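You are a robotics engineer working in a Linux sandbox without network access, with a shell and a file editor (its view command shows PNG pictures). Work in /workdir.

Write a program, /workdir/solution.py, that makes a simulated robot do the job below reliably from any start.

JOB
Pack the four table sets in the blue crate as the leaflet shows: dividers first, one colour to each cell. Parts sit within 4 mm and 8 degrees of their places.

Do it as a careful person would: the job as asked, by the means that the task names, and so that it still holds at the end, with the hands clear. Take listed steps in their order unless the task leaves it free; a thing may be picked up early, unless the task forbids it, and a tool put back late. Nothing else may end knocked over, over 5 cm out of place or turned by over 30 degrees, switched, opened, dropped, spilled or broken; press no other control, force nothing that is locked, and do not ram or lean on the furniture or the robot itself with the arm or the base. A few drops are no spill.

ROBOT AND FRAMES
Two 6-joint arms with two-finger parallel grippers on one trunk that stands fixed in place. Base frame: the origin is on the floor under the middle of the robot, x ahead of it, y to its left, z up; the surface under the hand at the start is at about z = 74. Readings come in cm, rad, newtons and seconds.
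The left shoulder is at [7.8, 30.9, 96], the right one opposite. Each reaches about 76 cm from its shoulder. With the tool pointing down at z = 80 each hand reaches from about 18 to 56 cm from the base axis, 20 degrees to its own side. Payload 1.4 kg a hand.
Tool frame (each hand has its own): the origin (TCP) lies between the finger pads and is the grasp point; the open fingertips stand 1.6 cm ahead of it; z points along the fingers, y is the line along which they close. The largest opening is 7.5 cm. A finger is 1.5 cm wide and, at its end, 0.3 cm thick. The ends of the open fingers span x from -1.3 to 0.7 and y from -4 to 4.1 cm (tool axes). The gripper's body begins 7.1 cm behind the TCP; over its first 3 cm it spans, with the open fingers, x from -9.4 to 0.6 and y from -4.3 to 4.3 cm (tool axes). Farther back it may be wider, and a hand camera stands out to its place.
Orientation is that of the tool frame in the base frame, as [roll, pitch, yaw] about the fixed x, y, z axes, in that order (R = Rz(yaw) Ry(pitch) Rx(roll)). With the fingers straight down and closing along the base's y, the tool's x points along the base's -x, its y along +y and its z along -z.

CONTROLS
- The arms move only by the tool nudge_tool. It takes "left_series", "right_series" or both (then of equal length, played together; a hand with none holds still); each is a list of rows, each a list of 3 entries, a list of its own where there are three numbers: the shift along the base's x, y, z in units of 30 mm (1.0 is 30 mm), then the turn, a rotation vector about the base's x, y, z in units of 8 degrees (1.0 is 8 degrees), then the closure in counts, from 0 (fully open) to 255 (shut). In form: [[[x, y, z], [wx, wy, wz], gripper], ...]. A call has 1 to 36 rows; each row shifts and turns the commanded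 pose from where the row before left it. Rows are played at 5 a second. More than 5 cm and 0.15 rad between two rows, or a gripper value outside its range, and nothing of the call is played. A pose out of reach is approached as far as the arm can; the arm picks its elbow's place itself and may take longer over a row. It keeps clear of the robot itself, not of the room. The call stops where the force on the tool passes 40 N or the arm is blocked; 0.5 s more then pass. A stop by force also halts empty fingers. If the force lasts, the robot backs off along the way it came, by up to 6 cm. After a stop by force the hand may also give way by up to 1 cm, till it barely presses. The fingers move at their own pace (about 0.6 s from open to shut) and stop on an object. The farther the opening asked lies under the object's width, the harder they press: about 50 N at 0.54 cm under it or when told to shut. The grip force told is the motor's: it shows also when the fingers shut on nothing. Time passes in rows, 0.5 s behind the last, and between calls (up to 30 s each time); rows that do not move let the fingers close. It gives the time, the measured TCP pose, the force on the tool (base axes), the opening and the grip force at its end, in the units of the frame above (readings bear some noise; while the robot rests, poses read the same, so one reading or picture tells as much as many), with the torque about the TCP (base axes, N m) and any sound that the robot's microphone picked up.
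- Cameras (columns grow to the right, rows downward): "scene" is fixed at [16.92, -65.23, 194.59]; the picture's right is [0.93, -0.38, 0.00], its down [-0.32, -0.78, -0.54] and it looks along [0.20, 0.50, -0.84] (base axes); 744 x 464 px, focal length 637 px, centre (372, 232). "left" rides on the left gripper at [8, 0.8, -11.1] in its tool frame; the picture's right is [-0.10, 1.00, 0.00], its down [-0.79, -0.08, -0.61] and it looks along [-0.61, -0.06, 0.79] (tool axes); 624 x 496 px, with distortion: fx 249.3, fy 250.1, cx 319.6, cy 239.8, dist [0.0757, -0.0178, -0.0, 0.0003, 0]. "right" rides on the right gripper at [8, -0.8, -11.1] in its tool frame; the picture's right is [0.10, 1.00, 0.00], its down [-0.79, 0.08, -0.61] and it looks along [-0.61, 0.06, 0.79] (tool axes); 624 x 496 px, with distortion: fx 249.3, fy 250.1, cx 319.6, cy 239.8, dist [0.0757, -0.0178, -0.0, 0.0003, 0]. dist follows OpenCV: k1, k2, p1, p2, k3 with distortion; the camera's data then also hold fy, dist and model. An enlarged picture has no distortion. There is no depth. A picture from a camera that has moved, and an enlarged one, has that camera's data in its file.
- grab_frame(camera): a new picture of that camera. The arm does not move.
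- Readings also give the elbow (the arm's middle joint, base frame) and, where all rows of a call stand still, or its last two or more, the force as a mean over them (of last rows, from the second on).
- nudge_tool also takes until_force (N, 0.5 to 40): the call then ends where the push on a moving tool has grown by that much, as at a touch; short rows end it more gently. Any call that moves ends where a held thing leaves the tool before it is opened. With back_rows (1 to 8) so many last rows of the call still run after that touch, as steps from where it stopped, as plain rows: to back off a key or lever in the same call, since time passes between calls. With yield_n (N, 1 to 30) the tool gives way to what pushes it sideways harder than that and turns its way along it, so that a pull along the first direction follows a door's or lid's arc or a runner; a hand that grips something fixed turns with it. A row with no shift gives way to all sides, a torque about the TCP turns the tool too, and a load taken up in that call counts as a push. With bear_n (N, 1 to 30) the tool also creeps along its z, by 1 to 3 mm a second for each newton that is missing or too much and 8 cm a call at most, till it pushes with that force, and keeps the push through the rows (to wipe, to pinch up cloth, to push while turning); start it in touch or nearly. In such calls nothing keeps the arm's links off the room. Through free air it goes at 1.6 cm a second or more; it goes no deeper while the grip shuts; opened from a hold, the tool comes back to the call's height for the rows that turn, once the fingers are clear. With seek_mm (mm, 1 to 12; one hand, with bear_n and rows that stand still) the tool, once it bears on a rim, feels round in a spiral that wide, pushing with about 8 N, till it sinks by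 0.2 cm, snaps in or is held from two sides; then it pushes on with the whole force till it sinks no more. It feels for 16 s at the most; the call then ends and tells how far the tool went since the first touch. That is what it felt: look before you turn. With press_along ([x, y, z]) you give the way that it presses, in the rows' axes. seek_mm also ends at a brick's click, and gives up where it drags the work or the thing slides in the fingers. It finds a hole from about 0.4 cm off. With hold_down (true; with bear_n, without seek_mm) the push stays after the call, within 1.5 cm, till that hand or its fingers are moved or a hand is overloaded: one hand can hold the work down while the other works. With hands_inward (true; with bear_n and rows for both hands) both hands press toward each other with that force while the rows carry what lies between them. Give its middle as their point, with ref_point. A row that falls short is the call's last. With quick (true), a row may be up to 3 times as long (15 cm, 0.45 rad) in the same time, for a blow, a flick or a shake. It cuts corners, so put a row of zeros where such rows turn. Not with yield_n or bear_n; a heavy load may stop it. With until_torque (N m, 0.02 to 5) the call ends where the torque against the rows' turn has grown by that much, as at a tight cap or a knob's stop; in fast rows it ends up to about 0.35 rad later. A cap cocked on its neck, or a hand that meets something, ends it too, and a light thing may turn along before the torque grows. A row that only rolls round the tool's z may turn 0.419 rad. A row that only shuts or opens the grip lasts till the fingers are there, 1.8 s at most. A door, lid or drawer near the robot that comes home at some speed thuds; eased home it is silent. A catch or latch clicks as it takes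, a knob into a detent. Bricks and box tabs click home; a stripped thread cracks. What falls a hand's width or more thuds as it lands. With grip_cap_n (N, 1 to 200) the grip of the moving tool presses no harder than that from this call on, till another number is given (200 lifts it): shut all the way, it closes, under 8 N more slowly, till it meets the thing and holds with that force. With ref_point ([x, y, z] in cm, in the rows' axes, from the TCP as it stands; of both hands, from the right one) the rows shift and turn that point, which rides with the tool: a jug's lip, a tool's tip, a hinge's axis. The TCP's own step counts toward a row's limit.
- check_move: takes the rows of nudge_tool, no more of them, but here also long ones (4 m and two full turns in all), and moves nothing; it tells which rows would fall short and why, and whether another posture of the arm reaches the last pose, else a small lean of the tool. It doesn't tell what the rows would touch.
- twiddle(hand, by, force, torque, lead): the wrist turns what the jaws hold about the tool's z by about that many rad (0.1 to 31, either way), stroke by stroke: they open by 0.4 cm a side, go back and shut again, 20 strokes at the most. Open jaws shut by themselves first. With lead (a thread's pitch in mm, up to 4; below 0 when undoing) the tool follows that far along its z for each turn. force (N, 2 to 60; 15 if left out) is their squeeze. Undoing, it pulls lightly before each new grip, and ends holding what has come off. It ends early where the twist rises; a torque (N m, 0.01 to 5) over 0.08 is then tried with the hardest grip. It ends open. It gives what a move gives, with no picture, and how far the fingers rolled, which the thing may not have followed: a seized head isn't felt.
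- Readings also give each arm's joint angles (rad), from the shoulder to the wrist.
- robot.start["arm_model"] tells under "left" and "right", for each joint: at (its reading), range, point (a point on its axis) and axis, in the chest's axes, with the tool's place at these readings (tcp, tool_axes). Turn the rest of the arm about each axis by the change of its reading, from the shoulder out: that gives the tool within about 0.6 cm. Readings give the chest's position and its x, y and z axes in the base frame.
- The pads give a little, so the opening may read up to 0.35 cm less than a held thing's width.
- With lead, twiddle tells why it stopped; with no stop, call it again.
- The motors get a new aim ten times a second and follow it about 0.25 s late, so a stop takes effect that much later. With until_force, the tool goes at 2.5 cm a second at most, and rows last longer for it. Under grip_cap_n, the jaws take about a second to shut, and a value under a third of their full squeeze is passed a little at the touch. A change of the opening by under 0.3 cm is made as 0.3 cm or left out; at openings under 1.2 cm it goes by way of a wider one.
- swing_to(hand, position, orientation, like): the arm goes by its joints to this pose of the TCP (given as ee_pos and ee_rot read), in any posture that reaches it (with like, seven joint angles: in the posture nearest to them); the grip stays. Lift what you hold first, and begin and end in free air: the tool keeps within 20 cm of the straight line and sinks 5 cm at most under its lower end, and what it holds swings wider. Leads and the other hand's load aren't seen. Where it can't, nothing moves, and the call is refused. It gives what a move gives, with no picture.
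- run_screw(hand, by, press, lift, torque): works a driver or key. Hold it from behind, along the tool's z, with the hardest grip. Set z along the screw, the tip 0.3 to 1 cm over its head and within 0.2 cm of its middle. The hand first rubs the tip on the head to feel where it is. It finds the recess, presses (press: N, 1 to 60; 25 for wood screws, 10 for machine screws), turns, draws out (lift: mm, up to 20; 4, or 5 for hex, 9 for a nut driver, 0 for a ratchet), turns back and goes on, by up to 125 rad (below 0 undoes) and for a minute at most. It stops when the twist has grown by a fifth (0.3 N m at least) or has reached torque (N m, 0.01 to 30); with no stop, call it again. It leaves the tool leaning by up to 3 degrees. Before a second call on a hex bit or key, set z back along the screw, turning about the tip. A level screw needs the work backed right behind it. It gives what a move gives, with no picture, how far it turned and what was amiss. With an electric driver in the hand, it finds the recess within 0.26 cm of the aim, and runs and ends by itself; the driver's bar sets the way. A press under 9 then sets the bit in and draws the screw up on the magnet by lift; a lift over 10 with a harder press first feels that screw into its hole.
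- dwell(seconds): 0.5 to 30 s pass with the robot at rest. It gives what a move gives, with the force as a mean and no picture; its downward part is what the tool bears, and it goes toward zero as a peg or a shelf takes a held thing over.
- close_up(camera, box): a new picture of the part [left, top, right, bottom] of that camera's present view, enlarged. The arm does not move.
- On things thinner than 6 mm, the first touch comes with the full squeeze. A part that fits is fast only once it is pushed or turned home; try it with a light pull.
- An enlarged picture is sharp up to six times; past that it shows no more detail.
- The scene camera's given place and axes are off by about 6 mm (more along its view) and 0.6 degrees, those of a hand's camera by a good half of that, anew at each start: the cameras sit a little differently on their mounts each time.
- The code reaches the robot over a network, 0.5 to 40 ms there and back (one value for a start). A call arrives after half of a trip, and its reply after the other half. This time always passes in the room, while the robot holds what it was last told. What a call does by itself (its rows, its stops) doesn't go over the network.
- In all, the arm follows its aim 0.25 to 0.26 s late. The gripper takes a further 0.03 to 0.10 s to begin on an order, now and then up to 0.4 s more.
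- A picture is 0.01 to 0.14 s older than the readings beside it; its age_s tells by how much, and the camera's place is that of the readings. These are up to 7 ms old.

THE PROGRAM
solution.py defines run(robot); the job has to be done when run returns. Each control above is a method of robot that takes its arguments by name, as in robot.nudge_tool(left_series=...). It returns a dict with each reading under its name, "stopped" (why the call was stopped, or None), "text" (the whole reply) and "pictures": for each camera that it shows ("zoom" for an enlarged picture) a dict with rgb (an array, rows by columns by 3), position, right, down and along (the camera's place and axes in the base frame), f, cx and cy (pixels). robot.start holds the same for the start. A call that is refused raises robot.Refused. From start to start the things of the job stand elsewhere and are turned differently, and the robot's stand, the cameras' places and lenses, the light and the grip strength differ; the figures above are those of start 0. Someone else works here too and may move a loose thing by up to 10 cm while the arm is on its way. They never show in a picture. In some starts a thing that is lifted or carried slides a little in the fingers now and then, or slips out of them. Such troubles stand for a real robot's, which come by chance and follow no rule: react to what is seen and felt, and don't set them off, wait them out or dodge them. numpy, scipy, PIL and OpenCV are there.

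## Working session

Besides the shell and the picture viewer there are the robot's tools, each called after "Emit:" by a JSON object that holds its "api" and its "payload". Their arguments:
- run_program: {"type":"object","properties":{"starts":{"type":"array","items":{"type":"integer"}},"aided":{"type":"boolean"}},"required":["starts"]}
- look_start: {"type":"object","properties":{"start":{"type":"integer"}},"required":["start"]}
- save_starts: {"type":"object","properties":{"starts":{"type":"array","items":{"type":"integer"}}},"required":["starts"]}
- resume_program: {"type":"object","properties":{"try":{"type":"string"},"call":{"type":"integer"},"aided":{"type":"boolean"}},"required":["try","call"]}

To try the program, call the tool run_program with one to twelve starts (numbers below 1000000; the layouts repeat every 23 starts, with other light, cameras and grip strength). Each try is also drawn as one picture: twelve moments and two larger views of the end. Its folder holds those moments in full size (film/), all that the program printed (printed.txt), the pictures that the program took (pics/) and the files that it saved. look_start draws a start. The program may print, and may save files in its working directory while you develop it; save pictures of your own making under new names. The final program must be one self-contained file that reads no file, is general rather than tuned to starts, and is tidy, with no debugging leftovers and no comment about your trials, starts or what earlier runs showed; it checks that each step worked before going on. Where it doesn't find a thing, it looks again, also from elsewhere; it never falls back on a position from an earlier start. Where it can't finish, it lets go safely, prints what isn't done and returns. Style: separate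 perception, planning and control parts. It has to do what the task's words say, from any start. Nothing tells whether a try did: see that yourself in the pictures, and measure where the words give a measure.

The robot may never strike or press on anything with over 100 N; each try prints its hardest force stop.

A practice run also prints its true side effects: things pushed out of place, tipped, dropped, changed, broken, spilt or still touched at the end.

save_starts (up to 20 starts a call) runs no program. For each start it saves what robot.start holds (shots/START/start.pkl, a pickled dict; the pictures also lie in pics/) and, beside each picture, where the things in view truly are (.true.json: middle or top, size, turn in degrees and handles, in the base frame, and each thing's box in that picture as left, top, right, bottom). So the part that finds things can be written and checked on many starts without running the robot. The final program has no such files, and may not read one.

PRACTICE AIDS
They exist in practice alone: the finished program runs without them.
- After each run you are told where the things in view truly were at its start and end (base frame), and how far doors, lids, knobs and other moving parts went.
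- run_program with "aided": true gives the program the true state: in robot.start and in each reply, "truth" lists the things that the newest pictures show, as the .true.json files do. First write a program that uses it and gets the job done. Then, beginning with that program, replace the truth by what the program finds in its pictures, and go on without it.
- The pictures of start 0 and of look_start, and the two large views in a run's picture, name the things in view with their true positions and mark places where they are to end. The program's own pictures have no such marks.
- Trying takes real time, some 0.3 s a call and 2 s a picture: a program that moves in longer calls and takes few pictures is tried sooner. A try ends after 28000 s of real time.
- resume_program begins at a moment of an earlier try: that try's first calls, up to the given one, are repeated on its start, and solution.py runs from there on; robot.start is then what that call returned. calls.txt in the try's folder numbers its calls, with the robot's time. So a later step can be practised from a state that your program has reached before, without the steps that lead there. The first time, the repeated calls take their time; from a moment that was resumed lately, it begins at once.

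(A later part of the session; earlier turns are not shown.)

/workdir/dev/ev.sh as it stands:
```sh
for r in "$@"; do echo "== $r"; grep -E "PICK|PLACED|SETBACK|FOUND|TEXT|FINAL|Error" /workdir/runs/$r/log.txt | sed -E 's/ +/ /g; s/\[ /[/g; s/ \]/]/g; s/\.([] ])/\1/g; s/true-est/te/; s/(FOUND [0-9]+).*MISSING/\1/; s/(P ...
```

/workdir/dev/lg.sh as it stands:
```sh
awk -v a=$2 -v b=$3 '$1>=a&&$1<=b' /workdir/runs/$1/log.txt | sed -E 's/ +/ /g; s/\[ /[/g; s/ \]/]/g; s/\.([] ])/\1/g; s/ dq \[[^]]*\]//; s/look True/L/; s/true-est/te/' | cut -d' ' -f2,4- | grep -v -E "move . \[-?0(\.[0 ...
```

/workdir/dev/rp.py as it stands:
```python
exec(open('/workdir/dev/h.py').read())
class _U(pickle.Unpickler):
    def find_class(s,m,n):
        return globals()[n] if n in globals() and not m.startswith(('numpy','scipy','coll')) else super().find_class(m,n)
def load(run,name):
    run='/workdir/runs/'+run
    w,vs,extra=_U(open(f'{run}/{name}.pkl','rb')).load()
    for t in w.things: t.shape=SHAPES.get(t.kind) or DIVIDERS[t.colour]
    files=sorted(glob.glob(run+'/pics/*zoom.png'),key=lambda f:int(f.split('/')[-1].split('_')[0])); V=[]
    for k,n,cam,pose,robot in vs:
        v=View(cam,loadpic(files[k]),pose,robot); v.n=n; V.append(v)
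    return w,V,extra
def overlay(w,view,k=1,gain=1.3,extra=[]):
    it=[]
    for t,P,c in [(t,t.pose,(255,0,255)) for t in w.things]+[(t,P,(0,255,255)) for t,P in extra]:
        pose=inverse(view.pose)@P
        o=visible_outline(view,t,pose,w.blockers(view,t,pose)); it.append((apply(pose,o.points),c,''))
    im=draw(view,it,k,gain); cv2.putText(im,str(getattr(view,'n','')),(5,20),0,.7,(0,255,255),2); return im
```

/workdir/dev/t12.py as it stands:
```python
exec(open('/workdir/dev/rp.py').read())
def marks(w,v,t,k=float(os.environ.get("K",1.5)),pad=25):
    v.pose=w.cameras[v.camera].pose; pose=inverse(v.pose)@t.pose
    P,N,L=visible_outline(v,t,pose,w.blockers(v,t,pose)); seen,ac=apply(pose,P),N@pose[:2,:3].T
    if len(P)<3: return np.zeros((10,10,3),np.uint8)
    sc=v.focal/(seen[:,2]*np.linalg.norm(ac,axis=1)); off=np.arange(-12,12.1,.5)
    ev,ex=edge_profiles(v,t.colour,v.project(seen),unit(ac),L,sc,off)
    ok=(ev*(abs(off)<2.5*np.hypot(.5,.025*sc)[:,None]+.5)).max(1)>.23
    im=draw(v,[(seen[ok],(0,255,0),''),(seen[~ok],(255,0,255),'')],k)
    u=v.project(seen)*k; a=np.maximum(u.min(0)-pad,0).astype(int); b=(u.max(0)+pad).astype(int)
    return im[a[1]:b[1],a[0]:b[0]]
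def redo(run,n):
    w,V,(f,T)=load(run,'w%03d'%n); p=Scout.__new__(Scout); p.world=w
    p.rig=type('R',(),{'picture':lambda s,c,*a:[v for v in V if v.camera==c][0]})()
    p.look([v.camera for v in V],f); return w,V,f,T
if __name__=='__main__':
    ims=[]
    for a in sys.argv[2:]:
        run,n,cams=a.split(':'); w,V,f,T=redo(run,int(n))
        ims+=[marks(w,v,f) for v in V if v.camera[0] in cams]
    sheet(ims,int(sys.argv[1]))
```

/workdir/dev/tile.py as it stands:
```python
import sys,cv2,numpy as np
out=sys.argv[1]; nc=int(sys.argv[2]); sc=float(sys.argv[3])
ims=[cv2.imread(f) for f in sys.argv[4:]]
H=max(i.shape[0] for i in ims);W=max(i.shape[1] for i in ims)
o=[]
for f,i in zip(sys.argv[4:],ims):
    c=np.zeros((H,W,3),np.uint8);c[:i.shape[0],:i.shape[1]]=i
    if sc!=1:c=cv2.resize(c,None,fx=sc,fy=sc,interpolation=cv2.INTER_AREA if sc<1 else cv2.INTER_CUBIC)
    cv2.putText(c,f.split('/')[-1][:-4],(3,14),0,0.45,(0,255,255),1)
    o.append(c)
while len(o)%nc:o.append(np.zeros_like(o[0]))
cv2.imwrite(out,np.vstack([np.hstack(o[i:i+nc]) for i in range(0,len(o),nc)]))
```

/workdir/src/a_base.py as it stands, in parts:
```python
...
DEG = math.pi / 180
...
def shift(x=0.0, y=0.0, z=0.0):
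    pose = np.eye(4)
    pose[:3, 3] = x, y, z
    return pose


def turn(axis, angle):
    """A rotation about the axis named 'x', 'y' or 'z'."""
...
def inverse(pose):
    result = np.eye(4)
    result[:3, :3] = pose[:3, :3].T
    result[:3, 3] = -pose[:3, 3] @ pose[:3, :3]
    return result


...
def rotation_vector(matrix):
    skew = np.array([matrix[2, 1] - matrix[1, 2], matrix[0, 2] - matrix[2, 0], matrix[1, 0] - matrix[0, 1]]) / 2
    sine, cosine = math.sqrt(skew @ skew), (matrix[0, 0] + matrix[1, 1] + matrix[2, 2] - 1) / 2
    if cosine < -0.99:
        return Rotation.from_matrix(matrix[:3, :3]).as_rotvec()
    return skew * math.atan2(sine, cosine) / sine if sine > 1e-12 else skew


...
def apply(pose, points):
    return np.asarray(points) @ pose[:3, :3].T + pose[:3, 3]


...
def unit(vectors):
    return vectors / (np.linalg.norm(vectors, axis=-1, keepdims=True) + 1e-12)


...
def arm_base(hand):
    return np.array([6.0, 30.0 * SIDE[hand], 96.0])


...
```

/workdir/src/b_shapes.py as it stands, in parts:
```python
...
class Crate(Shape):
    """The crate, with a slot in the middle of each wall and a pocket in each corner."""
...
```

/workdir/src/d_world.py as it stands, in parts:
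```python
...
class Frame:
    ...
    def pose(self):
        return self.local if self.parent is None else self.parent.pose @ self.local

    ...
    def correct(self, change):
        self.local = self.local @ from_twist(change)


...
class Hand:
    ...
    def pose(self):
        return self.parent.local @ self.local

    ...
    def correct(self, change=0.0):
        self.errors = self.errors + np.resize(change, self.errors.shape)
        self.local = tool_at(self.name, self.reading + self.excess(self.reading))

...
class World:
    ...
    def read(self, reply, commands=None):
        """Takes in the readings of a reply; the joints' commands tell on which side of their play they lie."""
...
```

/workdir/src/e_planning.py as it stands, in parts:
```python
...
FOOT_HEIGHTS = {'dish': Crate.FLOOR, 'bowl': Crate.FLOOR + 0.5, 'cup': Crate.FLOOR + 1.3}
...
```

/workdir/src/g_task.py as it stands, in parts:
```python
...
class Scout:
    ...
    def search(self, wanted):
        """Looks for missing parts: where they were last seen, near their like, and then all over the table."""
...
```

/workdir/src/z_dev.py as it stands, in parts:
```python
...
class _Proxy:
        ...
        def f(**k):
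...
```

```bash
cd /workdir; sh dev/ev.sh 018_start2 018_start13
```

```text
== 018_start2
36 FOUND 19 {}
37 PICK ydiv11 r c3.1 off-2.7 tilt35 lean-10 elbow0.90 | 68 PLACED ydiv11 [-0.1 -0.3 0.2] tilt0.1 misfit0.09 te [0 -0.7 -0.2] tilt0/0
69 PICK rdiv16 r c5.2 off-5.5 tilt22 lean-14 elbow0.80 | 109 PLACED rdiv16 [0.7 0.1 0] tilt0.1 misfit0.17 te [-0.7 -0.1 -0] tilt0/0
110 PICK wdis2 l c0.4 off-0.5 tilt38 lean-33 elbow1.46 | 130 PLACED wdis2 [1.3 -0.6 -0] tilt0.0 misfit0.35 te [-0 -0.7 0.4] tilt0/0
131 PICK wdis1 l c0.2 off0.5 tilt33 lean33 elbow1.43 | 152 PLACED wdis1 [-1.4 -0.3 -0.1] tilt0.0 misfit0.37 te [0.2 -0.4 0.5] tilt0/0
152 PICK gdis0 l c0.2 off-0.5 tilt33 lean-33 elbow1.28 | 173 PLACED gdis0 [-0.6 -0.1 -0.1] tilt0.1 misfit0.15 te [0.3 -0.2 0.4] tilt0/0
173 PICK gdis3 l c0.1 off-0.5 tilt33 lean-33 elbow1.65 | 193 PLACED gdis3 [2.8 1.3 -0.1] tilt0.2 misfit0.77 te [0.5 -1.1 0.5] tilt0/0
193 SETBACK the green bowl is out of reach
195 SETBACK the green bowl is out of reach
196 SETBACK the green bowl is out of reach
if > _MAXSB: raise RuntimeError('too many setbacks')
too setbacks
== 018_start13
36 FOUND 18 {('spoon', 'green'): 1}
44 FOUND 19 {}
45 PICK ydiv12 r c1.6 off-9.9 tilt45 lean-2 elbow0.98 | 60 PICK ydiv12 l c0.5 off-5.7 tilt8 lean44 elbow2.31 | 100 PLACED ydiv12 [0.5 -0.2 0] tilt0.0 misfit0.12 te [-0.5 1.2 -0] tilt0/0
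101 PICK rdiv16 r c2.8 off-9.9 tilt45 lean-8 elbow0.87 | 117 PICK rdiv16 l c0.5 off-5.7 tilt8 lean45 elbow2.33 | 157 PLACED rdiv16 [-0.2 -0.4 0] tilt0.0 misfit0.12 te [0.2 0.4 -0] tilt0/0
157 PICK gdis10 l c0.3 off-0.5 tilt33 lean-33 elbow1.78 | 178 PLACED gdis10 [1 -0.4 -0.1] tilt0.1 misfit0.27 te [-0.8 0.6 0.5] tilt0/0
178 PICK wdis4 l c0.3 off0.5 tilt33 lean33 elbow2.55 | 200 PLACED wdis4 [0.1 2 -0.1] tilt0.0 misfit0.49 te [-0.4 0.3 0.5] tilt0/0
200 PICK wdis3 l c0.3 off-0.5 tilt33 lean-33 elbow1.22 | 221 PLACED wdis3 [0.1 0.3 -0] tilt0.1 misfit0.08 te [0.1 0.4 0.4] tilt0/0
221 PICK gdis0 l c0.2 off-0.5 tilt33 lean-33 elbow1.28 | 229 TEXT stopped in row 13 (left hand): the held thing left the tool; the commanded pose is now the measured one ['stopped in row 13 (left hand): the held thing left the tool; the commanded pose is now the measured one']
229 SETBACK the left arm was stopped: stopped in row 13 (left hand): the held thing left the tool; the commanded pose is now the measured one
240 FOUND 19 {}
241 PICK gdis18 l c0.1 off-0.5 tilt33 lean-33 elbow1.19 | 261 PLACED gdis18 [1.5 -0.7 -0.1] tilt0.0 misfit0.42 te [0.2 0.5 0.5] tilt0/0
262 PICK wbow6 l c0.0 off0.5 tilt22 lean10 elbow1.10 | 288 PLACED wbow6 [0 1.2 0.5] tilt0.1 misfit0.33 te [-0.3 0 -0.6] tilt0/0
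288 PICK gbow7 l c0.0 off-0.7 tilt11 lean-10 elbow1.24 | 309 PLACED gbow7 [-1.8 1.6 0.2] tilt0.4 misfit0.58 
310 PICK wbow11 l c0.0 off-0.7 tilt11 lean-10 elbow1.89 | 332 PLACED wbow11 [0.5 2.4 0.4] tilt0.1 misfit0.64 te [-0.2 0.3 -0.6] tilt0/0
333 PICK gbow8 l c0.0 off-0.7 tilt11 lean-10 elbow1.39 | 342 TEXT stopped in row 10 (left hand): the held thing left the tool; the commanded pose is now the measured one ['stopped in row 10 (left hand): the held thing left the tool; the commanded pose is now the measured one']
342 SETBACK the left arm was stopped: stopped in row 10 (left hand): the held thing left the tool; the commanded pose is now the measured one
353 FOUND 18 {('bowl', 'green'): 1}
361 FOUND 18 {('bowl', 'green'): 1}
368 FOUND 18 {('bowl', 'green'): 1}
375 FOUND 18 {('bowl', 'green'): 1}
383 FOUND 18 {('bowl', 'green'): 1}
391 FOUND 18 {('bowl', 'green'): 1}
391 SETBACK a green bowl was not found
if > _MAXSB: raise RuntimeError('too many setbacks')
too setbacks
```

```bash
cd /workdir && sh dev/lg.sh 018_start13 221 242 150 | grep -v " L [ls]:[0-9/]* *$"; sh dev/lg.sh 018_start13 333 346 150; awk '/PUT/{p=3} p>0&&/look/{print; p=0}' runs/018_start13/log.txt | sed -E 's/ +/ /g; s/look.*\| d//' | cut -c1-90; awk '/PUT/{p=3} p>0&&/look/{print; p=0}' runs/018_start2/log.txt | sed -E 's/ +/ /g; s/look.*\| d//' | cut -c1-90
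```

```text
221 L l:58/63,66/69 r:106/107,52/53 | d [0.3 0.1 -0 -0 -0.1 0] te [0.1 0.4 0.4] tilt 0/0 
221 PLACED wdis3 [0.1 0.3 -0] tilt 0.1 misfit 0.08 te [0.1 0.4 0.4] tilt 0/0
221 PICK gdis0 left cost 0.2 [47.13 45.6 74.33] off -0.5 tilt 33 lean -33 elbow 1.28
222 move l [-3.87 33.01 -3.55] miss [1.4 1.9 0.6] F [-7 -8 1] 1.9
223 L l:58/60,72/82 | d [-0.2 -0.1 0 -0 0 -0] te [-0.3 -0.1 1] tilt 0/0 
224 move l [0.75 -1.99 -3.31] miss [0.1 0.6 -1.3] F [-2 -1 2] 1.9
225 L l:49/53,62/76 | d [0.1 -0.3 0 -0 -0 -0] te [-0.7 0.2 1] tilt 0/0 
226 move l [0.42 -0.28 0.27] miss [-0.7 0.1 -0.2] F [-1 0 2] 1.9
227 move l [-0.16 -0.14 -0.46] miss [0 0.5 0.1] F [-1 0 2] 1.9
228 grip 0 -> 0.42 50.2
229 TEXT stopped in row 13 (left hand): the held thing left the tool; the commanded pose is now the measured one ['stopped in row 13 (left hand): the 
229 SETBACK the left arm was stopped: stopped in row 13 (left hand): the held thing left the tool; the commanded pose is now the measured one
232 move l [0.03 -0.07 6.49] miss [1.2 -0.1 4.1] F [-1 0 -4] 0.0
233 move r [-22.32 -38.18 7.87] miss [-1.5 -2.2 -1] F [4 -3 4] 7.49
234 move l [1.34 -13.59 5.82] miss [-0.5 1.4 2.1] F [8 0 3] 7.5
235 look None l:91/101
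236 move l [4.23 -1.39 -1.64] miss [-0.7 -0.8 0.2] F [-10 4 -1] 7.5
237 look None l:50/53
238 move l [-12.36 10.45 7.41] miss [-0.2 -0.2 0.6] F [7 2 4] 7.5
239 look None l:130/155
240 look None s:80/83
240 FOUND 19 gdis18 [45.7 48.5 74.4] MISSING {}
241 move r [15.42 51.56 3.53] miss [-2.5 -1.7 0.5] F [0 -2 3] 7.49
241 PICK gdis18 left cost 0.1 [45.67 48.49 74.4] off -0.5 tilt 33 lean -33 elbow 1.19
242 move l [3.74 9.36 -22.23] miss [-0 0.9 -1.2] F [-7 -9 1] 1.95
333 move r [-13.4 -17.05 1.92] miss [-1.9 -1.8 2.3] F [1 2 -4] 7.49
333 PICK gbow8 left cost 0.0 [33.87 -12.04 74.4] off -0.7 tilt 11 lean -10 elbow 1.39
334 move l [-12.76 -24.79 -1.33] miss [-1.6 -2.2 0.2] F [-6 7 0] 1.9
335 L l:38/40,73/79 | d [-0 0.3 -0 0 -0 0] te [-0.4 0.1 -0.4] tilt 0/0 
336 move l [-0.1 -0.58 -3.55] miss [0.1 -1.6 1.6] F [2 0 4] 1.9
337 L l:39/42,63/75 | d [-0.4 0.3 -0 -0 0 -0] te [0.2 0.2 -0.3] tilt 0/0 
339 move l [-0.15 0.17 -0.6] miss [0.9 -1.1 1.1] F [0 0 3] 1.9
340 grip 0 -> 0.5 49.7
341 move l [-0 0.41 6.07] miss [-1.2 1.6 -4] F [-1 1 -5] 0.5
341 PUT gbow8 [-6.47 -6.47 0.9] cost 0.0 elbow 2.27
342 TEXT stopped in row 10 (left hand): the held thing left the tool; the commanded pose is now the measured one ['stopped in row 10 (left hand): the 
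342 SETBACK the left arm was stopped: stopped in row 10 (left hand): the held thing left the tool; the commanded pose is now the measured one
345 move l [0.01 0.04 6.51] miss [0.3 1 -0.2] F [0 0 -4] 0.0
346 move r [-14.51 -24.2 -3.38] miss [0.4 0.1 -4] F [3 -4 4] 7.49
 76 161.7  [12.7 0. 2.5 0. -1. -0. ] true-est [ 1.3 1.7 -0.8] tilt 1/1 [ -0.15 -13.91 2.61
 131 245.9  [ 1.5 -0. -0.8 0. -0.3 0. ] true-est [ 0. 0.6 -0.3] tilt 1/0 [ 12.8 -0.33 2.24
 167 295.2  [-1.2 -0.4 -2. -0.1 0.4 -0.3] true-est [-2.6 0.8 2.4] tilt 15/16 
 189 330.7  [-1.2 0.3 -1. -1.2 0.8 -0.6] true-est [-0.2 0.4 1.1] tilt 15/14 
 210 365.1  [-0.4 0.4 -0.6 -0.5 -1.1 0.3] true-est [-0.4 0.8 1.1] tilt 16/16 
 252 442.2  [-0.9 0.8 -2. -0.2 -1.3 0.4] true-est [-0.6 -0.1 1.3] tilt 16/16 
 273 480.8  [ 2.4 5.5 -0.4 4.3 -0.6 -0.7] true-est [ 0.8 -0.6 -0.1] tilt 6/5 
 297 515.4  [ 0.4 3.3 -8.1 4.9 0.1 0.5] 
 321 555.0  [-1.8 4.2 -4. 4.2 -0.7 0.3] true-est [-2.5 -0. 0.8] tilt 6/5 
 348 606.6 look None l:127/142
 48 108.3  [ 1.4 0.1 -0.6 0.1 -0.9 0.1] true-est [ 0.5 -0.6 -0.6] tilt 0/0 [ -0.19 12.27 1
 84 159.4  [ 0.2 -0.1 1.1 -0. 0.3 -0. ] true-est [ 1.3 -1.3 -0.8] tilt 1/2 [ 12.23 -0.76 1
 120 211.4  [-0.5 -0.1 -0.8 -1.3 -1.8 0.1] true-est [-0.2 -0.4 0.2] tilt 15/15 
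 142 248.0  [ 1. 1.5 0.1 -0.3 0.2 0. ] true-est [ 1.5 -0.2 -0. ] tilt 15/15 
 163 281.3  [ 1.3 -0.2 -2. -0.4 0.8 0.4] true-est [-1.2 0.7 2.8] tilt 16/16 
 183 311.6  [-2.6 0.7 -1.5 -0.2 -1.2 -0.1] true-est [ 0.6 -0.6 2.3] tilt 15/16 
```

```bash
cd /workdir && ls runs/018_start13/ov3[4-6]*; python3 dev/tile.py dev/a.png 3 0.5 runs/018_start13/ov335.jpg runs/018_start13/ov337.jpg runs/018_start13/ov348.jpg runs/018_start13/ov350.jpg runs/018_start13/ov352.jpg runs/018_start13/ov353.jpg
```

```text
runs/018_start13/ov348.jpg
runs/018_start13/ov350.jpg
runs/018_start13/ov352.jpg
runs/018_start13/ov353.jpg
runs/018_start13/ov355.jpg
runs/018_start13/ov358.jpg
runs/018_start13/ov360.jpg
runs/018_start13/ov361.jpg
runs/018_start13/ov363.jpg
runs/018_start13/ov365.jpg
runs/018_start13/ov367.jpg
runs/018_start13/ov368.jpg
```

View /workdir/dev/a.png

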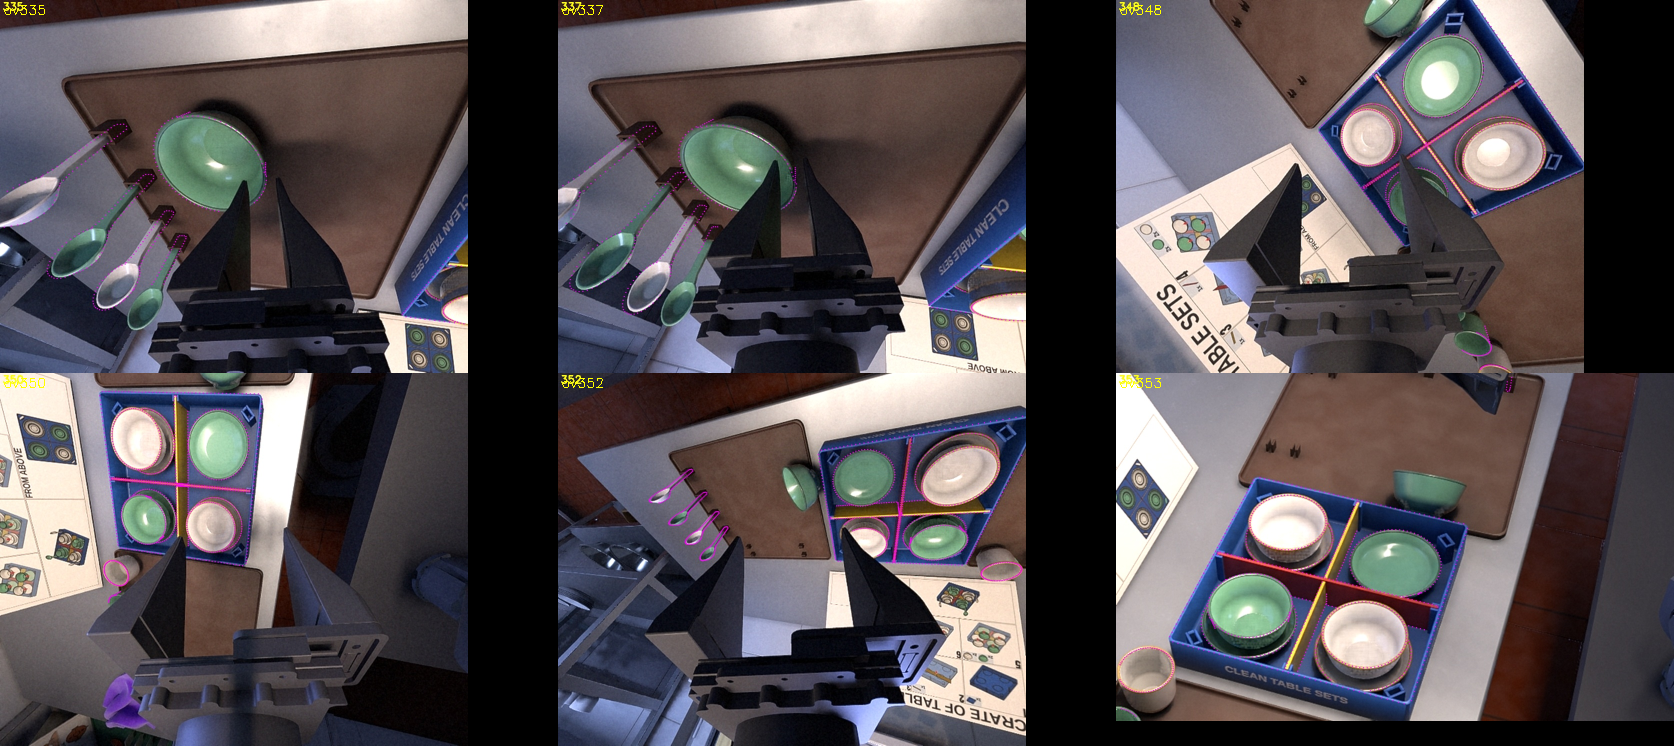

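```bash
cd /workdir && cat > dev/t16.py <<'E'
exec(open('/workdir/dev/t12.py').read().split("if __name__")[0])
import re
for run in sys.argv[1:]:
    L=open(f'/workdir/runs/{run}/log.txt').read().split('\n'); EV={e[1]:e for e in pickle.load(open(f'/workdir/runs/{run}/events.pkl','rb'))[1]}
    for i,l in enumerate(L):
        if 'PLACED' in l and re.search('dis|bow|cup',l):
            n=int(l.split()[0]); w,V,f,T=redo(run,n)
            g=shift(*np.sign(f.local[:2,3])*Crate.CELL,FOOT_HEIGHTS[f.kind])
            j=max(k for k in range(i) if ' grip ' in L[k]); m=int([x for x in L[:j] if 'look' in x][-1].split()[0]); ng=int(L[j].split()[0])
            w0,V0,f0,_=redo(run,m); h=f0.parent; h.reading=EV[ng-1][6]; h.correct()
            P=inverse(w0.crate.pose)@f0.pose; R=turn('z',math.atan2(P[1,0],P[0,0]))
            pre=inverse(g@R@f0.grasp.release)@P; post=inverse(g@R)@f.local
            c=[x for x in T if x['name']=='blue crate']; tr=''
            if c:
                C=shift(*c[0]['centre'][:2],74)@turn('z',(c[0]['yaw']+90)*DEG)
                tr=[(apply(inverse(C@g@R),x['centre'])[:2]*10).round(1) for x in T if x['name'].endswith(f.kind)]; tr=[x for x in tr if abs(x).max()<30]
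            print(run[4:],n,f,'pre',(pre[:3,3]*10).round(1),(rotation_vector(pre)/DEG).round(1)[:2],'post',(post[:2,3]*10).round(1),'true',*tr,'flip',np.sign(f0.grasp.holding[0,0]),'to base',(inverse(w.crate.pose@R)[:2,:3]@unit(arm_base(h.name)-f.pose[:3,3])).round(1))
E
python3 dev/t16.py 018_start2 018_start13 017_start12 017_start7
```

```text
start2 130 white dish pre [ 0.3  0.  -0.1] [0.1 0.4] post [ 0.5 -1.3] true [-0.  -1.8] flip -1.0 to base [-0.3  0.9]
start2 152 white dish pre [ 1.1  0.7 -1.6] [0.2 0. ] post [0.8 1.3] true [0.4 1.4] flip 1.0 to base [0.8 0.3]
start2 173 green dish pre [ 0.3  1.  -1.7] [0.5 0.3] post [-0.5  0.4] true [-0.4  0. ] flip -1.0 to base [-0.1  0.9]
start2 193 green dish pre [-0.1  0.2 -1.6] [ 0.1 -0.1] post [ 2.9 -1. ] true [ 2.5 -2.1] flip -1.0 to base [-0.4  0.8]
start13 178 green dish pre [-0.  -0.7 -2. ] [-0.3 -0.7] post [ 0.4 -1. ] true [0.4 0. ] flip -1.0 to base [-0.6  0.7]
start13 200 white dish pre [0.  0.2 0.1] [ 0.4 -0.1] post [ 1.6 -1.5] true [ 1.8 -1.4] flip 1.0 to base [0.6 0.6]
start13 221 white dish pre [-1.   0.9 -1. ] [ 0.3 -0. ] post [0.3 0.1] true [0.7 0.4] flip -1.0 to base [-0.4  0.8]
start13 261 green dish pre [ 0.7  0.4 -3.3] [-0.1 -0.7] post [1.5 1.4] true [1.4 1.1] flip -1.0 to base [-0.8 -0.3]
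start13 288 white bowl pre [ 0.2 -0.6  0.4] [0.1 0.3] post [ 0.3 -1.3] true [ 0.6 -1.1] flip 1.0 to base [0.8 0.2]
start13 309 green bowl pre [ 0.2 -0.1 -1.7] [ 0.3 -0.6] post [-0.8  2.4] true flip -1.0 to base [-0.8  0.5]
start13 332 white bowl pre [1.4 0.4 0.9] [ 0.6 -0.2] post [2.4 0.7] true [2.5 1.1] flip -1.0 to base [-0.2  0.9]
start12 175 green dish pre [ 0.5  0.9 -0.1] [0.8 0.4] post [-1.3 -1. ] true [-1.8 -0.7] flip -1.0 to base [-0.5  0.7]
start12 197 green dish pre [-0.3  0.8 -2.2] [0.5 0.5] post [-0.9  2.6] true [-1.1  2.1] flip -1.0 to base [-0.2  0.8]
start12 235 green dish pre [-1.7  1.3 11.7] [0.2 0.7] post [-21.4  -6.6] true [1.2 1.1] flip -1.0 to base [-0.2  0.8]
start7 244 green dish pre [ 0.9  0.7 -2.1] [1.1 0.3] post [ 2.1 -0.6] true [ 2.5 -1.4] flip -1.0 to base [-0.4  0.8]
start7 277 green dish pre [-4.4  0.1  1. ] [-11.8  -2.5] post [-6.6 -8.2] true [3.1 4.7] flip -1.0 to base [-0.5  0.7]
```

```bash
cd /workdir; wc -l src/*.py; cat src/g_task.py
```

```text
   173 src/a_base.py
   211 src/b_shapes.py
   299 src/c_perception.py
   417 src/d_world.py
   411 src/e_planning.py
   171 src/f_control.py
   376 src/g_task.py
   114 src/z_dev.py
  2172 total


# ======================================================================================================
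# TASK
# ======================================================================================================

class Scout:
    """Takes the arms through free air, and keeps the world up to date with what their cameras see."""

    def __init__(self, world, rig):
        self.world, self.rig = world, rig
        self.used = {name: [] for name in HANDS}
        self.clues, self.crate_known = [], False

    def travel(self, hand, q, gap=FULL_GAP):
        """Takes an arm to joint readings; empty fingers take a gap on the way."""
        load = self.world.load_of(hand)
        if not load:
            self.rig.set_gap(hand, gap)
        surroundings = surroundings_of(self.world, [load], [self.world.other(hand)])
        self.rig.fly(hand, plan_path(hand, surroundings, q, hand.gap if load else max(gap, hand.gap), load))

    def park(self, hand, outward=60):
        if np.linalg.norm(hand.reading - folded(outward)) > 0.1:
            self.travel(hand, folded(outward))

    def make_room(self, worker, tools, target):
        """Has the other arm stand clear of a worker's way through some tool poses, with its camera on a target."""
        watcher = self.world.other(worker)
        q = watching_posture(self.world, watcher, worker, [worker.reading_for(tool) for tool in tools], target)
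        if q is not watcher.reading:
            self.travel(watcher, q)

    def look(self, cameras, subject=None, target=None, radius=17.0):
        """Takes pictures and updates all that they show. Gives them, and whether the subject was found."""
        world = self.world
        views = [self.rig.picture(camera, subject.middle if subject else target, radius) for camera in cameras]
        if world.observe(views, world.crate) is False:
            matched, shown = world.agreement(views, world.crate)
            if matched < 0.45 * (shown - 20):
                self.crate_known = False
                raise Setback('the crate is not where it was')
        for thing, view in itertools.product(world.things, views):
            if thing not in (subject, world.crate):
                world.take_in(view, thing)
        return views, subject and world.observe(views, subject)

    def confirm(self, thing, *camera_sets):
        """Looks at a thing until it is seen. If it never is, it counts as lost."""
        if not any(self.look(cameras, thing)[1] for cameras in camera_sets):
            self.lose(thing)
            raise Setback(f'the {thing} is not where it was')

    def lose(self, thing):
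        self.clues.insert(0, thing.middle)
        self.world.things.remove(thing)

    def find_crate(self):
        for name, q in lookouts():
            hand = self.world.hands[name]
            self.park(self.world.other(hand), 20)
            self.travel(hand, q)
            self.crate_known = self.world.discover_crate(self.rig.picture(name))
            if self.crate_known:
                return
        raise Setback('the crate was not found')

    def scan(self, name, spots):
        """Views of spots on the table, each from a new posture of a hand, and one by the scene camera.

        Each comes with its camera's pose relative to the crate, which outlasts later corrections."""
        world, hand, records = self.world, self.world.hands[name], []
        self.park(world.other(hand))
        for spot in spots:
            q = viewpoint(hand, surroundings_of(world), spot, self.used[name])
            if q is not None:
                self.used[name].append(q)
                self.travel(hand, q)
                view, = self.look([name])[0]
                world.see_jaws(view)
                records.append((view, inverse(world.crate.pose) @ view.pose))
        view, = self.look(['scene'], target=np.mean(spots, axis=0) + 3 * Z, radius=20)[0]
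        return records + [(view, inverse(world.crate.pose) @ view.pose)]

    def discover(self, records, wanted):
        for view, local in records:
            view.pose = self.world.crate.pose @ local
        self.world.discover([view for view, _ in records], wanted)

    def survey(self, wanted):
        """Learns each arm's errors from views of the crate, and finds the parts beside it."""
        crate, records = self.world.crate, []
        for name, side in SIDE.items():
            self.scan(name, [crate.pose[:3, 3]] * 3)
            records += self.scan(name, crate.pose[:3, 3] + SURVEY_SPOTS * (1, side, 1))
        self.discover(records, wanted)

    def search(self, wanted):
        """Looks for missing parts: where they were last seen, near their like, and then all over the table."""
        world = self.world
        centres = self.clues + [thing.middle for kind, _ in world.missing(wanted) for thing in world.of_kind(kind)]
        centres += [world.crate.middle + y * Y for y in (-35, 35, 0)]
        self.clues = []
        for area in apart(np.array([shift(x, y, TABLE_Z) for x, y, _ in centres]), 12, 6):
            if world.missing(wanted):
                self.discover(self.scan('left' if area[1, 3] > 0 else 'right', apply(area, 4 * circle(3))), wanted)


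SURVEY_SPOTS = np.array([(0, 20, 0), (6, 32, 0), (-8, 38, 0), (0, 44, 0)])
CAMERAS = ('scene',) + HANDS


class Handler:
    """Takes parts and sets them down."""

    def __init__(self, world, rig, scout):
        self.world, self.rig, self.scout = world, rig, scout
        self.vacated = []

    def pick(self, thing, hold):
        """Takes a thing from where it stands, or from the other hand."""
        hand, grasp, rig, giver = hold.hand, hold.grasp, self.rig, thing.holder
        reach = inverse(thing.pose) @ hold.tool
        self.scout.travel(hand, hand.reading_for(moved(hold.tool, 4 * way_out(hold.tool))), grasp.entry_gap)
        if giver:
            self.scout.look(HANDS, thing)
        else:
            self.scout.confirm(thing, [hand.name], CAMERAS)
        tool = thing.pose @ reach
        rig.line(hand, moved(tool, 2.5 * way_out(tool)), moved(tool, 0.4 * way_out(tool)))
        self.scout.look([hand.name] + ['scene'] * (not thing.round), thing)
        tips = apply(thing.pose @ reach, [Z])
        rig.aim(hand, [Z], np.eye(4), tips, (0.1, 0.1, 0.1))
        rig.lower(hand, Z, tips[0, 2], 0.12)
        rig.grip(hand, 0)
        if hand.empty:
            raise Setback(f'the fingers missed the {thing}')
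        if giver:
            rig.grip(giver, thing.grasp.exit_gap)
            self.attach(thing, hold, reach)
            rig.withdraw(giver)
        else:
            self.attach(thing, hold, reach)
            rig.line(hand, moved(tool, LIFT * way_up(thing, tool)))

    def attach(self, thing, hold, reach):
        """Believes a thing to be held from now on, squared by the fingers; reach is where the tool was to be on it."""
        hand, thing.grasp = hold.hand, hold.grasp
        miss = twist_between(hand.pose, thing.pose @ reach)
        held = from_twist(miss * (1, 0, 1, 0, 1, 0)) @ inverse(hold.grasp.holding)
        if thing.parent is None:
            self.vacated.append((thing.kind, self.world.tracker.leave_behind(thing)))
        self.world.put(thing, hand.pose @ held, held_spread(thing, held), hand)

    def check_hold(self, thing, cameras):
        """Sees how a thing now sits in the fingers."""
        if thing.holder.empty:
            raise Setback(f'the {thing} has left the fingers')
        self.scout.look(cameras, thing)

    def hand_over(self, thing, goal):
        """Passes a thing to the other hand. Gives the hold with which that one will set it down at a goal."""
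        giver, taker = thing.holder, self.world.other(thing.holder)
        self.check_hold(thing, [giver.name, 'scene'])
        router = Router(self.world, thing)
        meeting = router.meeting(giver, inverse(thing.local), router.receivable(taker, goal))
        if meeting is None:
            raise Setback(f'the {thing} cannot be handed over')
        self.scout.make_room(giver, [meeting.giving], meeting.giving[:3, 3])
        self.scout.travel(giver, giver.reading_for(meeting.giving))
        self.check_hold(thing, HANDS)
        self.pick(thing, meeting.put._replace(tool=thing.pose @ meeting.taking))
        self.scout.make_room(taker, [meeting.put.tool], goal.pose[:3, 3] + 4 * Z)
        return meeting.put

    def put_down(self, thing, goal, hold):
        hand, grasp = hold.hand, hold.grasp
        seat = min((Frame(spin @ grasp.release, goal) for spin in symmetries(thing)),
                   key=lambda seat: np.linalg.norm(twist_between(tool_for(thing, seat.pose), hold.tool)[3:]))
        self.scout.travel(hand, hand.reading_for(tool_for(thing, seat.pose, LIFT)))
        self.check_hold(thing, [hand.name] if thing.round else HANDS)
        {'divider': self.insert_divider, 'spoon': self.insert_spoon}.get(thing.kind, self.set_vessel)(thing, seat)
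        self.rig.grip(hand, grasp.exit_gap)
        pose = seat.pose @ inverse(grasp.release)
        self.world.put(thing, pose, resting_spread(pose, *SETTLING[thing.kind]), goal.parent)
        self.rig.withdraw(hand)
        self.scout.confirm(thing, HANDS, CAMERAS)

    def dip(self, thing, seat, points, targets, tolerances, depth):
        """Aims points of a held thing at targets in a seat's axes, and lowers the first by a depth past its target."""
        held = apply(thing.local, points)
        self.rig.aim(thing.holder, held, seat.pose, np.array(targets), tolerances)
        self.rig.lower(thing.holder, held[0], apply(seat.pose, targets[0])[2] - depth, 0.12 + 0.3 * depth)

    def insert_divider(self, thing, seat):
        """Dips the near end into its slot, sets it against the wall, and lets the far end down into its own slot."""
        hand, rim = thing.holder, Crate.HEIGHT - Crate.FLOOR
        toward = np.sign(seat.pose[:3, 0] @ (arm_base(hand.name) - seat.pose[:3, 3]))
        ends = np.array([12.7 * toward * X, -12.7 * toward * X])

        def hold_ends_at(near, far, past):
            slanted = seat.pose @ shift(past * toward) @ turn('y', toward * (far - near) / 25.4)
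            self.rig.line(hand, tool_for(thing, slanted, (near + far) / 2), stride=0.7)

        def depths_in_slots():
            self.check_hold(thing, CAMERAS)
            return [(rim - z) * (abs(y) < 0.4) for _, y, z in apply(inverse(seat.pose) @ thing.pose, ends)]

        near_depth = 0
        for aside in (0, 0, 0, 0.15, -0.15, 0):
            if near_depth < 0.3:
                hold_ends_at(rim + 0.5, rim + 2.3, -0.2)
                self.check_hold(thing, CAMERAS)
                self.dip(thing, seat, ends, ends + (-0.2 * toward, aside, rim),
                         [(0.12, 0.045, 0.1), (9, 0.12, 99)], 0.8)
                near_depth, _ = depths_in_slots()
            if near_depth >= 0.3:
                hold_ends_at(rim - 1.0, rim + 0.6, 0.1)
                for height, leeway, depth in ((0.25, 0.1, 0), (0.1, 0.05, 1.0)):
                    self.dip(thing, seat, ends[::-1], ends[::-1] + [(0.1 * toward, aside, rim + height), 2.7 * Z],
                             [(0.15, leeway, 0.1), (9, 0.15, 99)], depth)
                hold_ends_at(-0.5, -0.5, 0)
                near_depth, far_depth = depths_in_slots()
                if min(near_depth, far_depth) > rim - 1.0:
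                    return
        raise Setback(f'the {thing} does not go into its slots')

    def insert_spoon(self, thing, seat):
        hand, rim = thing.holder, Crate.POCKET_TOP - Crate.FLOOR
        for x, y in ((0, 0), (0, 0), (0.25, 0), (-0.25, 0), (0, 0.25), (0, -0.25)):
            self.rig.line(hand, tool_for(thing, seat.pose, rim + 0.7))
            self.check_hold(thing, CAMERAS)
            self.dip(thing, seat, [0 * Z], [(x, y, rim)], (0.06, 0.06, 0.1), 1.0)
            if (inverse(seat.pose) @ thing.pose)[2, 3] < rim - 0.5:
                self.rig.line(hand, tool_for(thing, seat.pose, 1.8), tool_for(thing, seat.pose, -0.1), stride=0.7)
                return
        raise Setback(f'the {thing} does not go into its pocket')

    def set_vessel(self, thing, seat):
        self.rig.line(thing.holder, tool_for(thing, seat.pose, 5.5), tool_for(thing, seat.pose, 0.8))
        self.check_hold(thing, HANDS)
        self.dip(thing, seat, [0 * Z], [0 * Z], (0.08, 0.08, 0.1), 0.15)

    def get_clear(self):
        """Takes both hands into free air after a setback, and forgets a thing that has left the fingers."""
        self.rig.call('dwell', seconds=1.0)
        for hand in self.world.hands.values():
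            load = self.world.load_of(hand)
            if load and hand.empty:
                self.scout.lose(load)
            elif not load and hand.grip_force > 10:
                self.rig.grip(hand, min(FULL_GAP, hand.gap + 1.5))
            if hand.pose[2, 3] < CRUISING_Z - 2:
                self.rig.line(hand, moved(hand.pose, LIFT * (Z if load else way_out(hand.pose))))


def tool_for(thing, pose, height=0.0):
    """The tool's pose that holds a thing at some height above a pose."""
    return moved(pose @ inverse(thing.local), height * Z)


class Packer:
    """Works through the leaflet until every place is seen to be filled."""
    ATTEMPTS = 6

    def __init__(self, robot):
        self.world = World(robot.start)
        self.rig = Rig(robot, self.world)
        self.scout = Scout(self.world, self.rig)
        self.handler = Handler(self.world, self.rig, self.scout)
        self.steps, self.latest = [], None

    @property
    def places(self):
        return [place for step in self.steps for place in step]

    @property
    def wanted(self):
        return Counter((place.kind, place.colour) for place in self.places)

    def attempt(self, action, *arguments):
        """Runs an action. After a setback, says so and gets the hands clear. True if it worked."""
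        try:
            action(*arguments)
            return True
        except Setback as setback:
            print(f'Setback: {setback}.')
        for _ in range(3):
            with contextlib.suppress(Setback):
                self.handler.get_clear()
                break
        return False

    def occupant(self, place):
        """The thing that sits well enough in a place. The one just set down has to leave a margin."""
        limit = 0.7 if place is self.latest and place.attempts < 3 and place.kind in ('bowl', 'cup') else 1.0
        return next((thing for thing in self.world.of_kind(place.kind, place.colour)
                     if not thing.holder and misfit(thing, place) < limit), None)

    def open_places(self):
        """The empty places of the first step that has any."""
        return next(filter(None, ([place for place in step if not self.occupant(place)] for step in self.steps)), [])

    def choose(self, places):
        """The thing to move next and its place: one in hand or misplaced first, and else the hardest one."""
        packed, pairs = [self.occupant(place) for place in self.places], []
        for colour in dict.fromkeys(place.colour for place in places):
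            own = [place for place in places if place.colour == colour]
            things = [thing for thing in self.world.of_kind(own[0].kind, colour) if thing not in packed]
            pairs += cheapest_pairs(self.world, things, own)
        return max(pairs, key=lambda pair: (bool(pair.thing.holder), bool(pair.thing.parent), pair.cost), default=None)

    def rests_for(self, thing):
        """The free places where a thing can stand for a while."""
        if thing.kind == 'spoon':
            rests = [Frame(place.local @ flip, place.parent) for place in self.steps[-1] for flip in FLIPS]
        else:
            rests = [rest for kind, rest in self.handler.vacated if thing.round and kind in ('dish', 'bowl')]
        others = [other.pose[:2, 3] for other in self.world.things if not other.holder]
        return [rest for rest in rests
                if np.linalg.norm(rest.pose[:2, 3] - others, axis=1).min() > (10 if thing.round else 2)]

    def deliver(self, thing, goal):
        """Takes a thing to a goal, by way of a rest or of the other hand where that is safer."""
        for rests in (self.rests_for(thing), []):
            _, take, put, stop = Router(self.world, thing).best_route(goal, rests)
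            if take is None:
                raise Setback(f'the {thing} is out of reach')
            self.scout.make_room(take.hand, [hold.tool for hold in (take, put) if hold.hand is take.hand],
                                 stop.pose[:3, 3] + 4 * Z)
            if not thing.holder:
                self.handler.pick(thing, take)
            if put.hand is not take.hand:
                put = self.handler.hand_over(thing, stop)
            self.handler.put_down(thing, stop, put)
            if stop is goal:
                return

    def fill_one(self, places):
        if not self.scout.crate_known:
            self.scout.find_crate()
        missing = self.world.missing(self.wanted)
        if any(missing[place.kind, place.colour] for place in places):
            self.scout.search(self.wanted)
        pair = self.choose(places)
        self.latest = pair.place if pair else places[0]
        self.latest.attempts += 1
        if pair is None:
            raise Setback(f'a {places[0].colour} {places[0].kind} was not found')
        self.deliver(pair.thing, pair.place)

    def get_bearings(self):
        for name in HANDS:
            self.world.see_jaws(self.rig.picture(name))
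        self.scout.find_crate()
        self.steps = leaflet_steps(self.world.crate)
        self.scout.survey(self.wanted)
        self.scout.search(self.wanted)

    def stand_back(self):
        for hand in sorted(self.world.hands.values(), key=lambda hand: -hand.pose[2, 3]):
            self.scout.park(hand, 20)

    def pack(self):
        if not any(self.attempt(self.get_bearings) for _ in range(3)):
            print('Nothing is packed: the crate was not found.')
            return
        while (places := self.open_places()) and max(place.attempts for place in places) < self.ATTEMPTS:
            self.attempt(self.fill_one, places)
        self.attempt(self.stand_back)
        left = [f'{place.colour} {place.kind}' for place in self.places if not self.occupant(place)]
        print('Not packed: ' + ', '.join(left) + '.' if left else 'All parts are packed.')


def run(robot):
    Packer(robot).pack()
```

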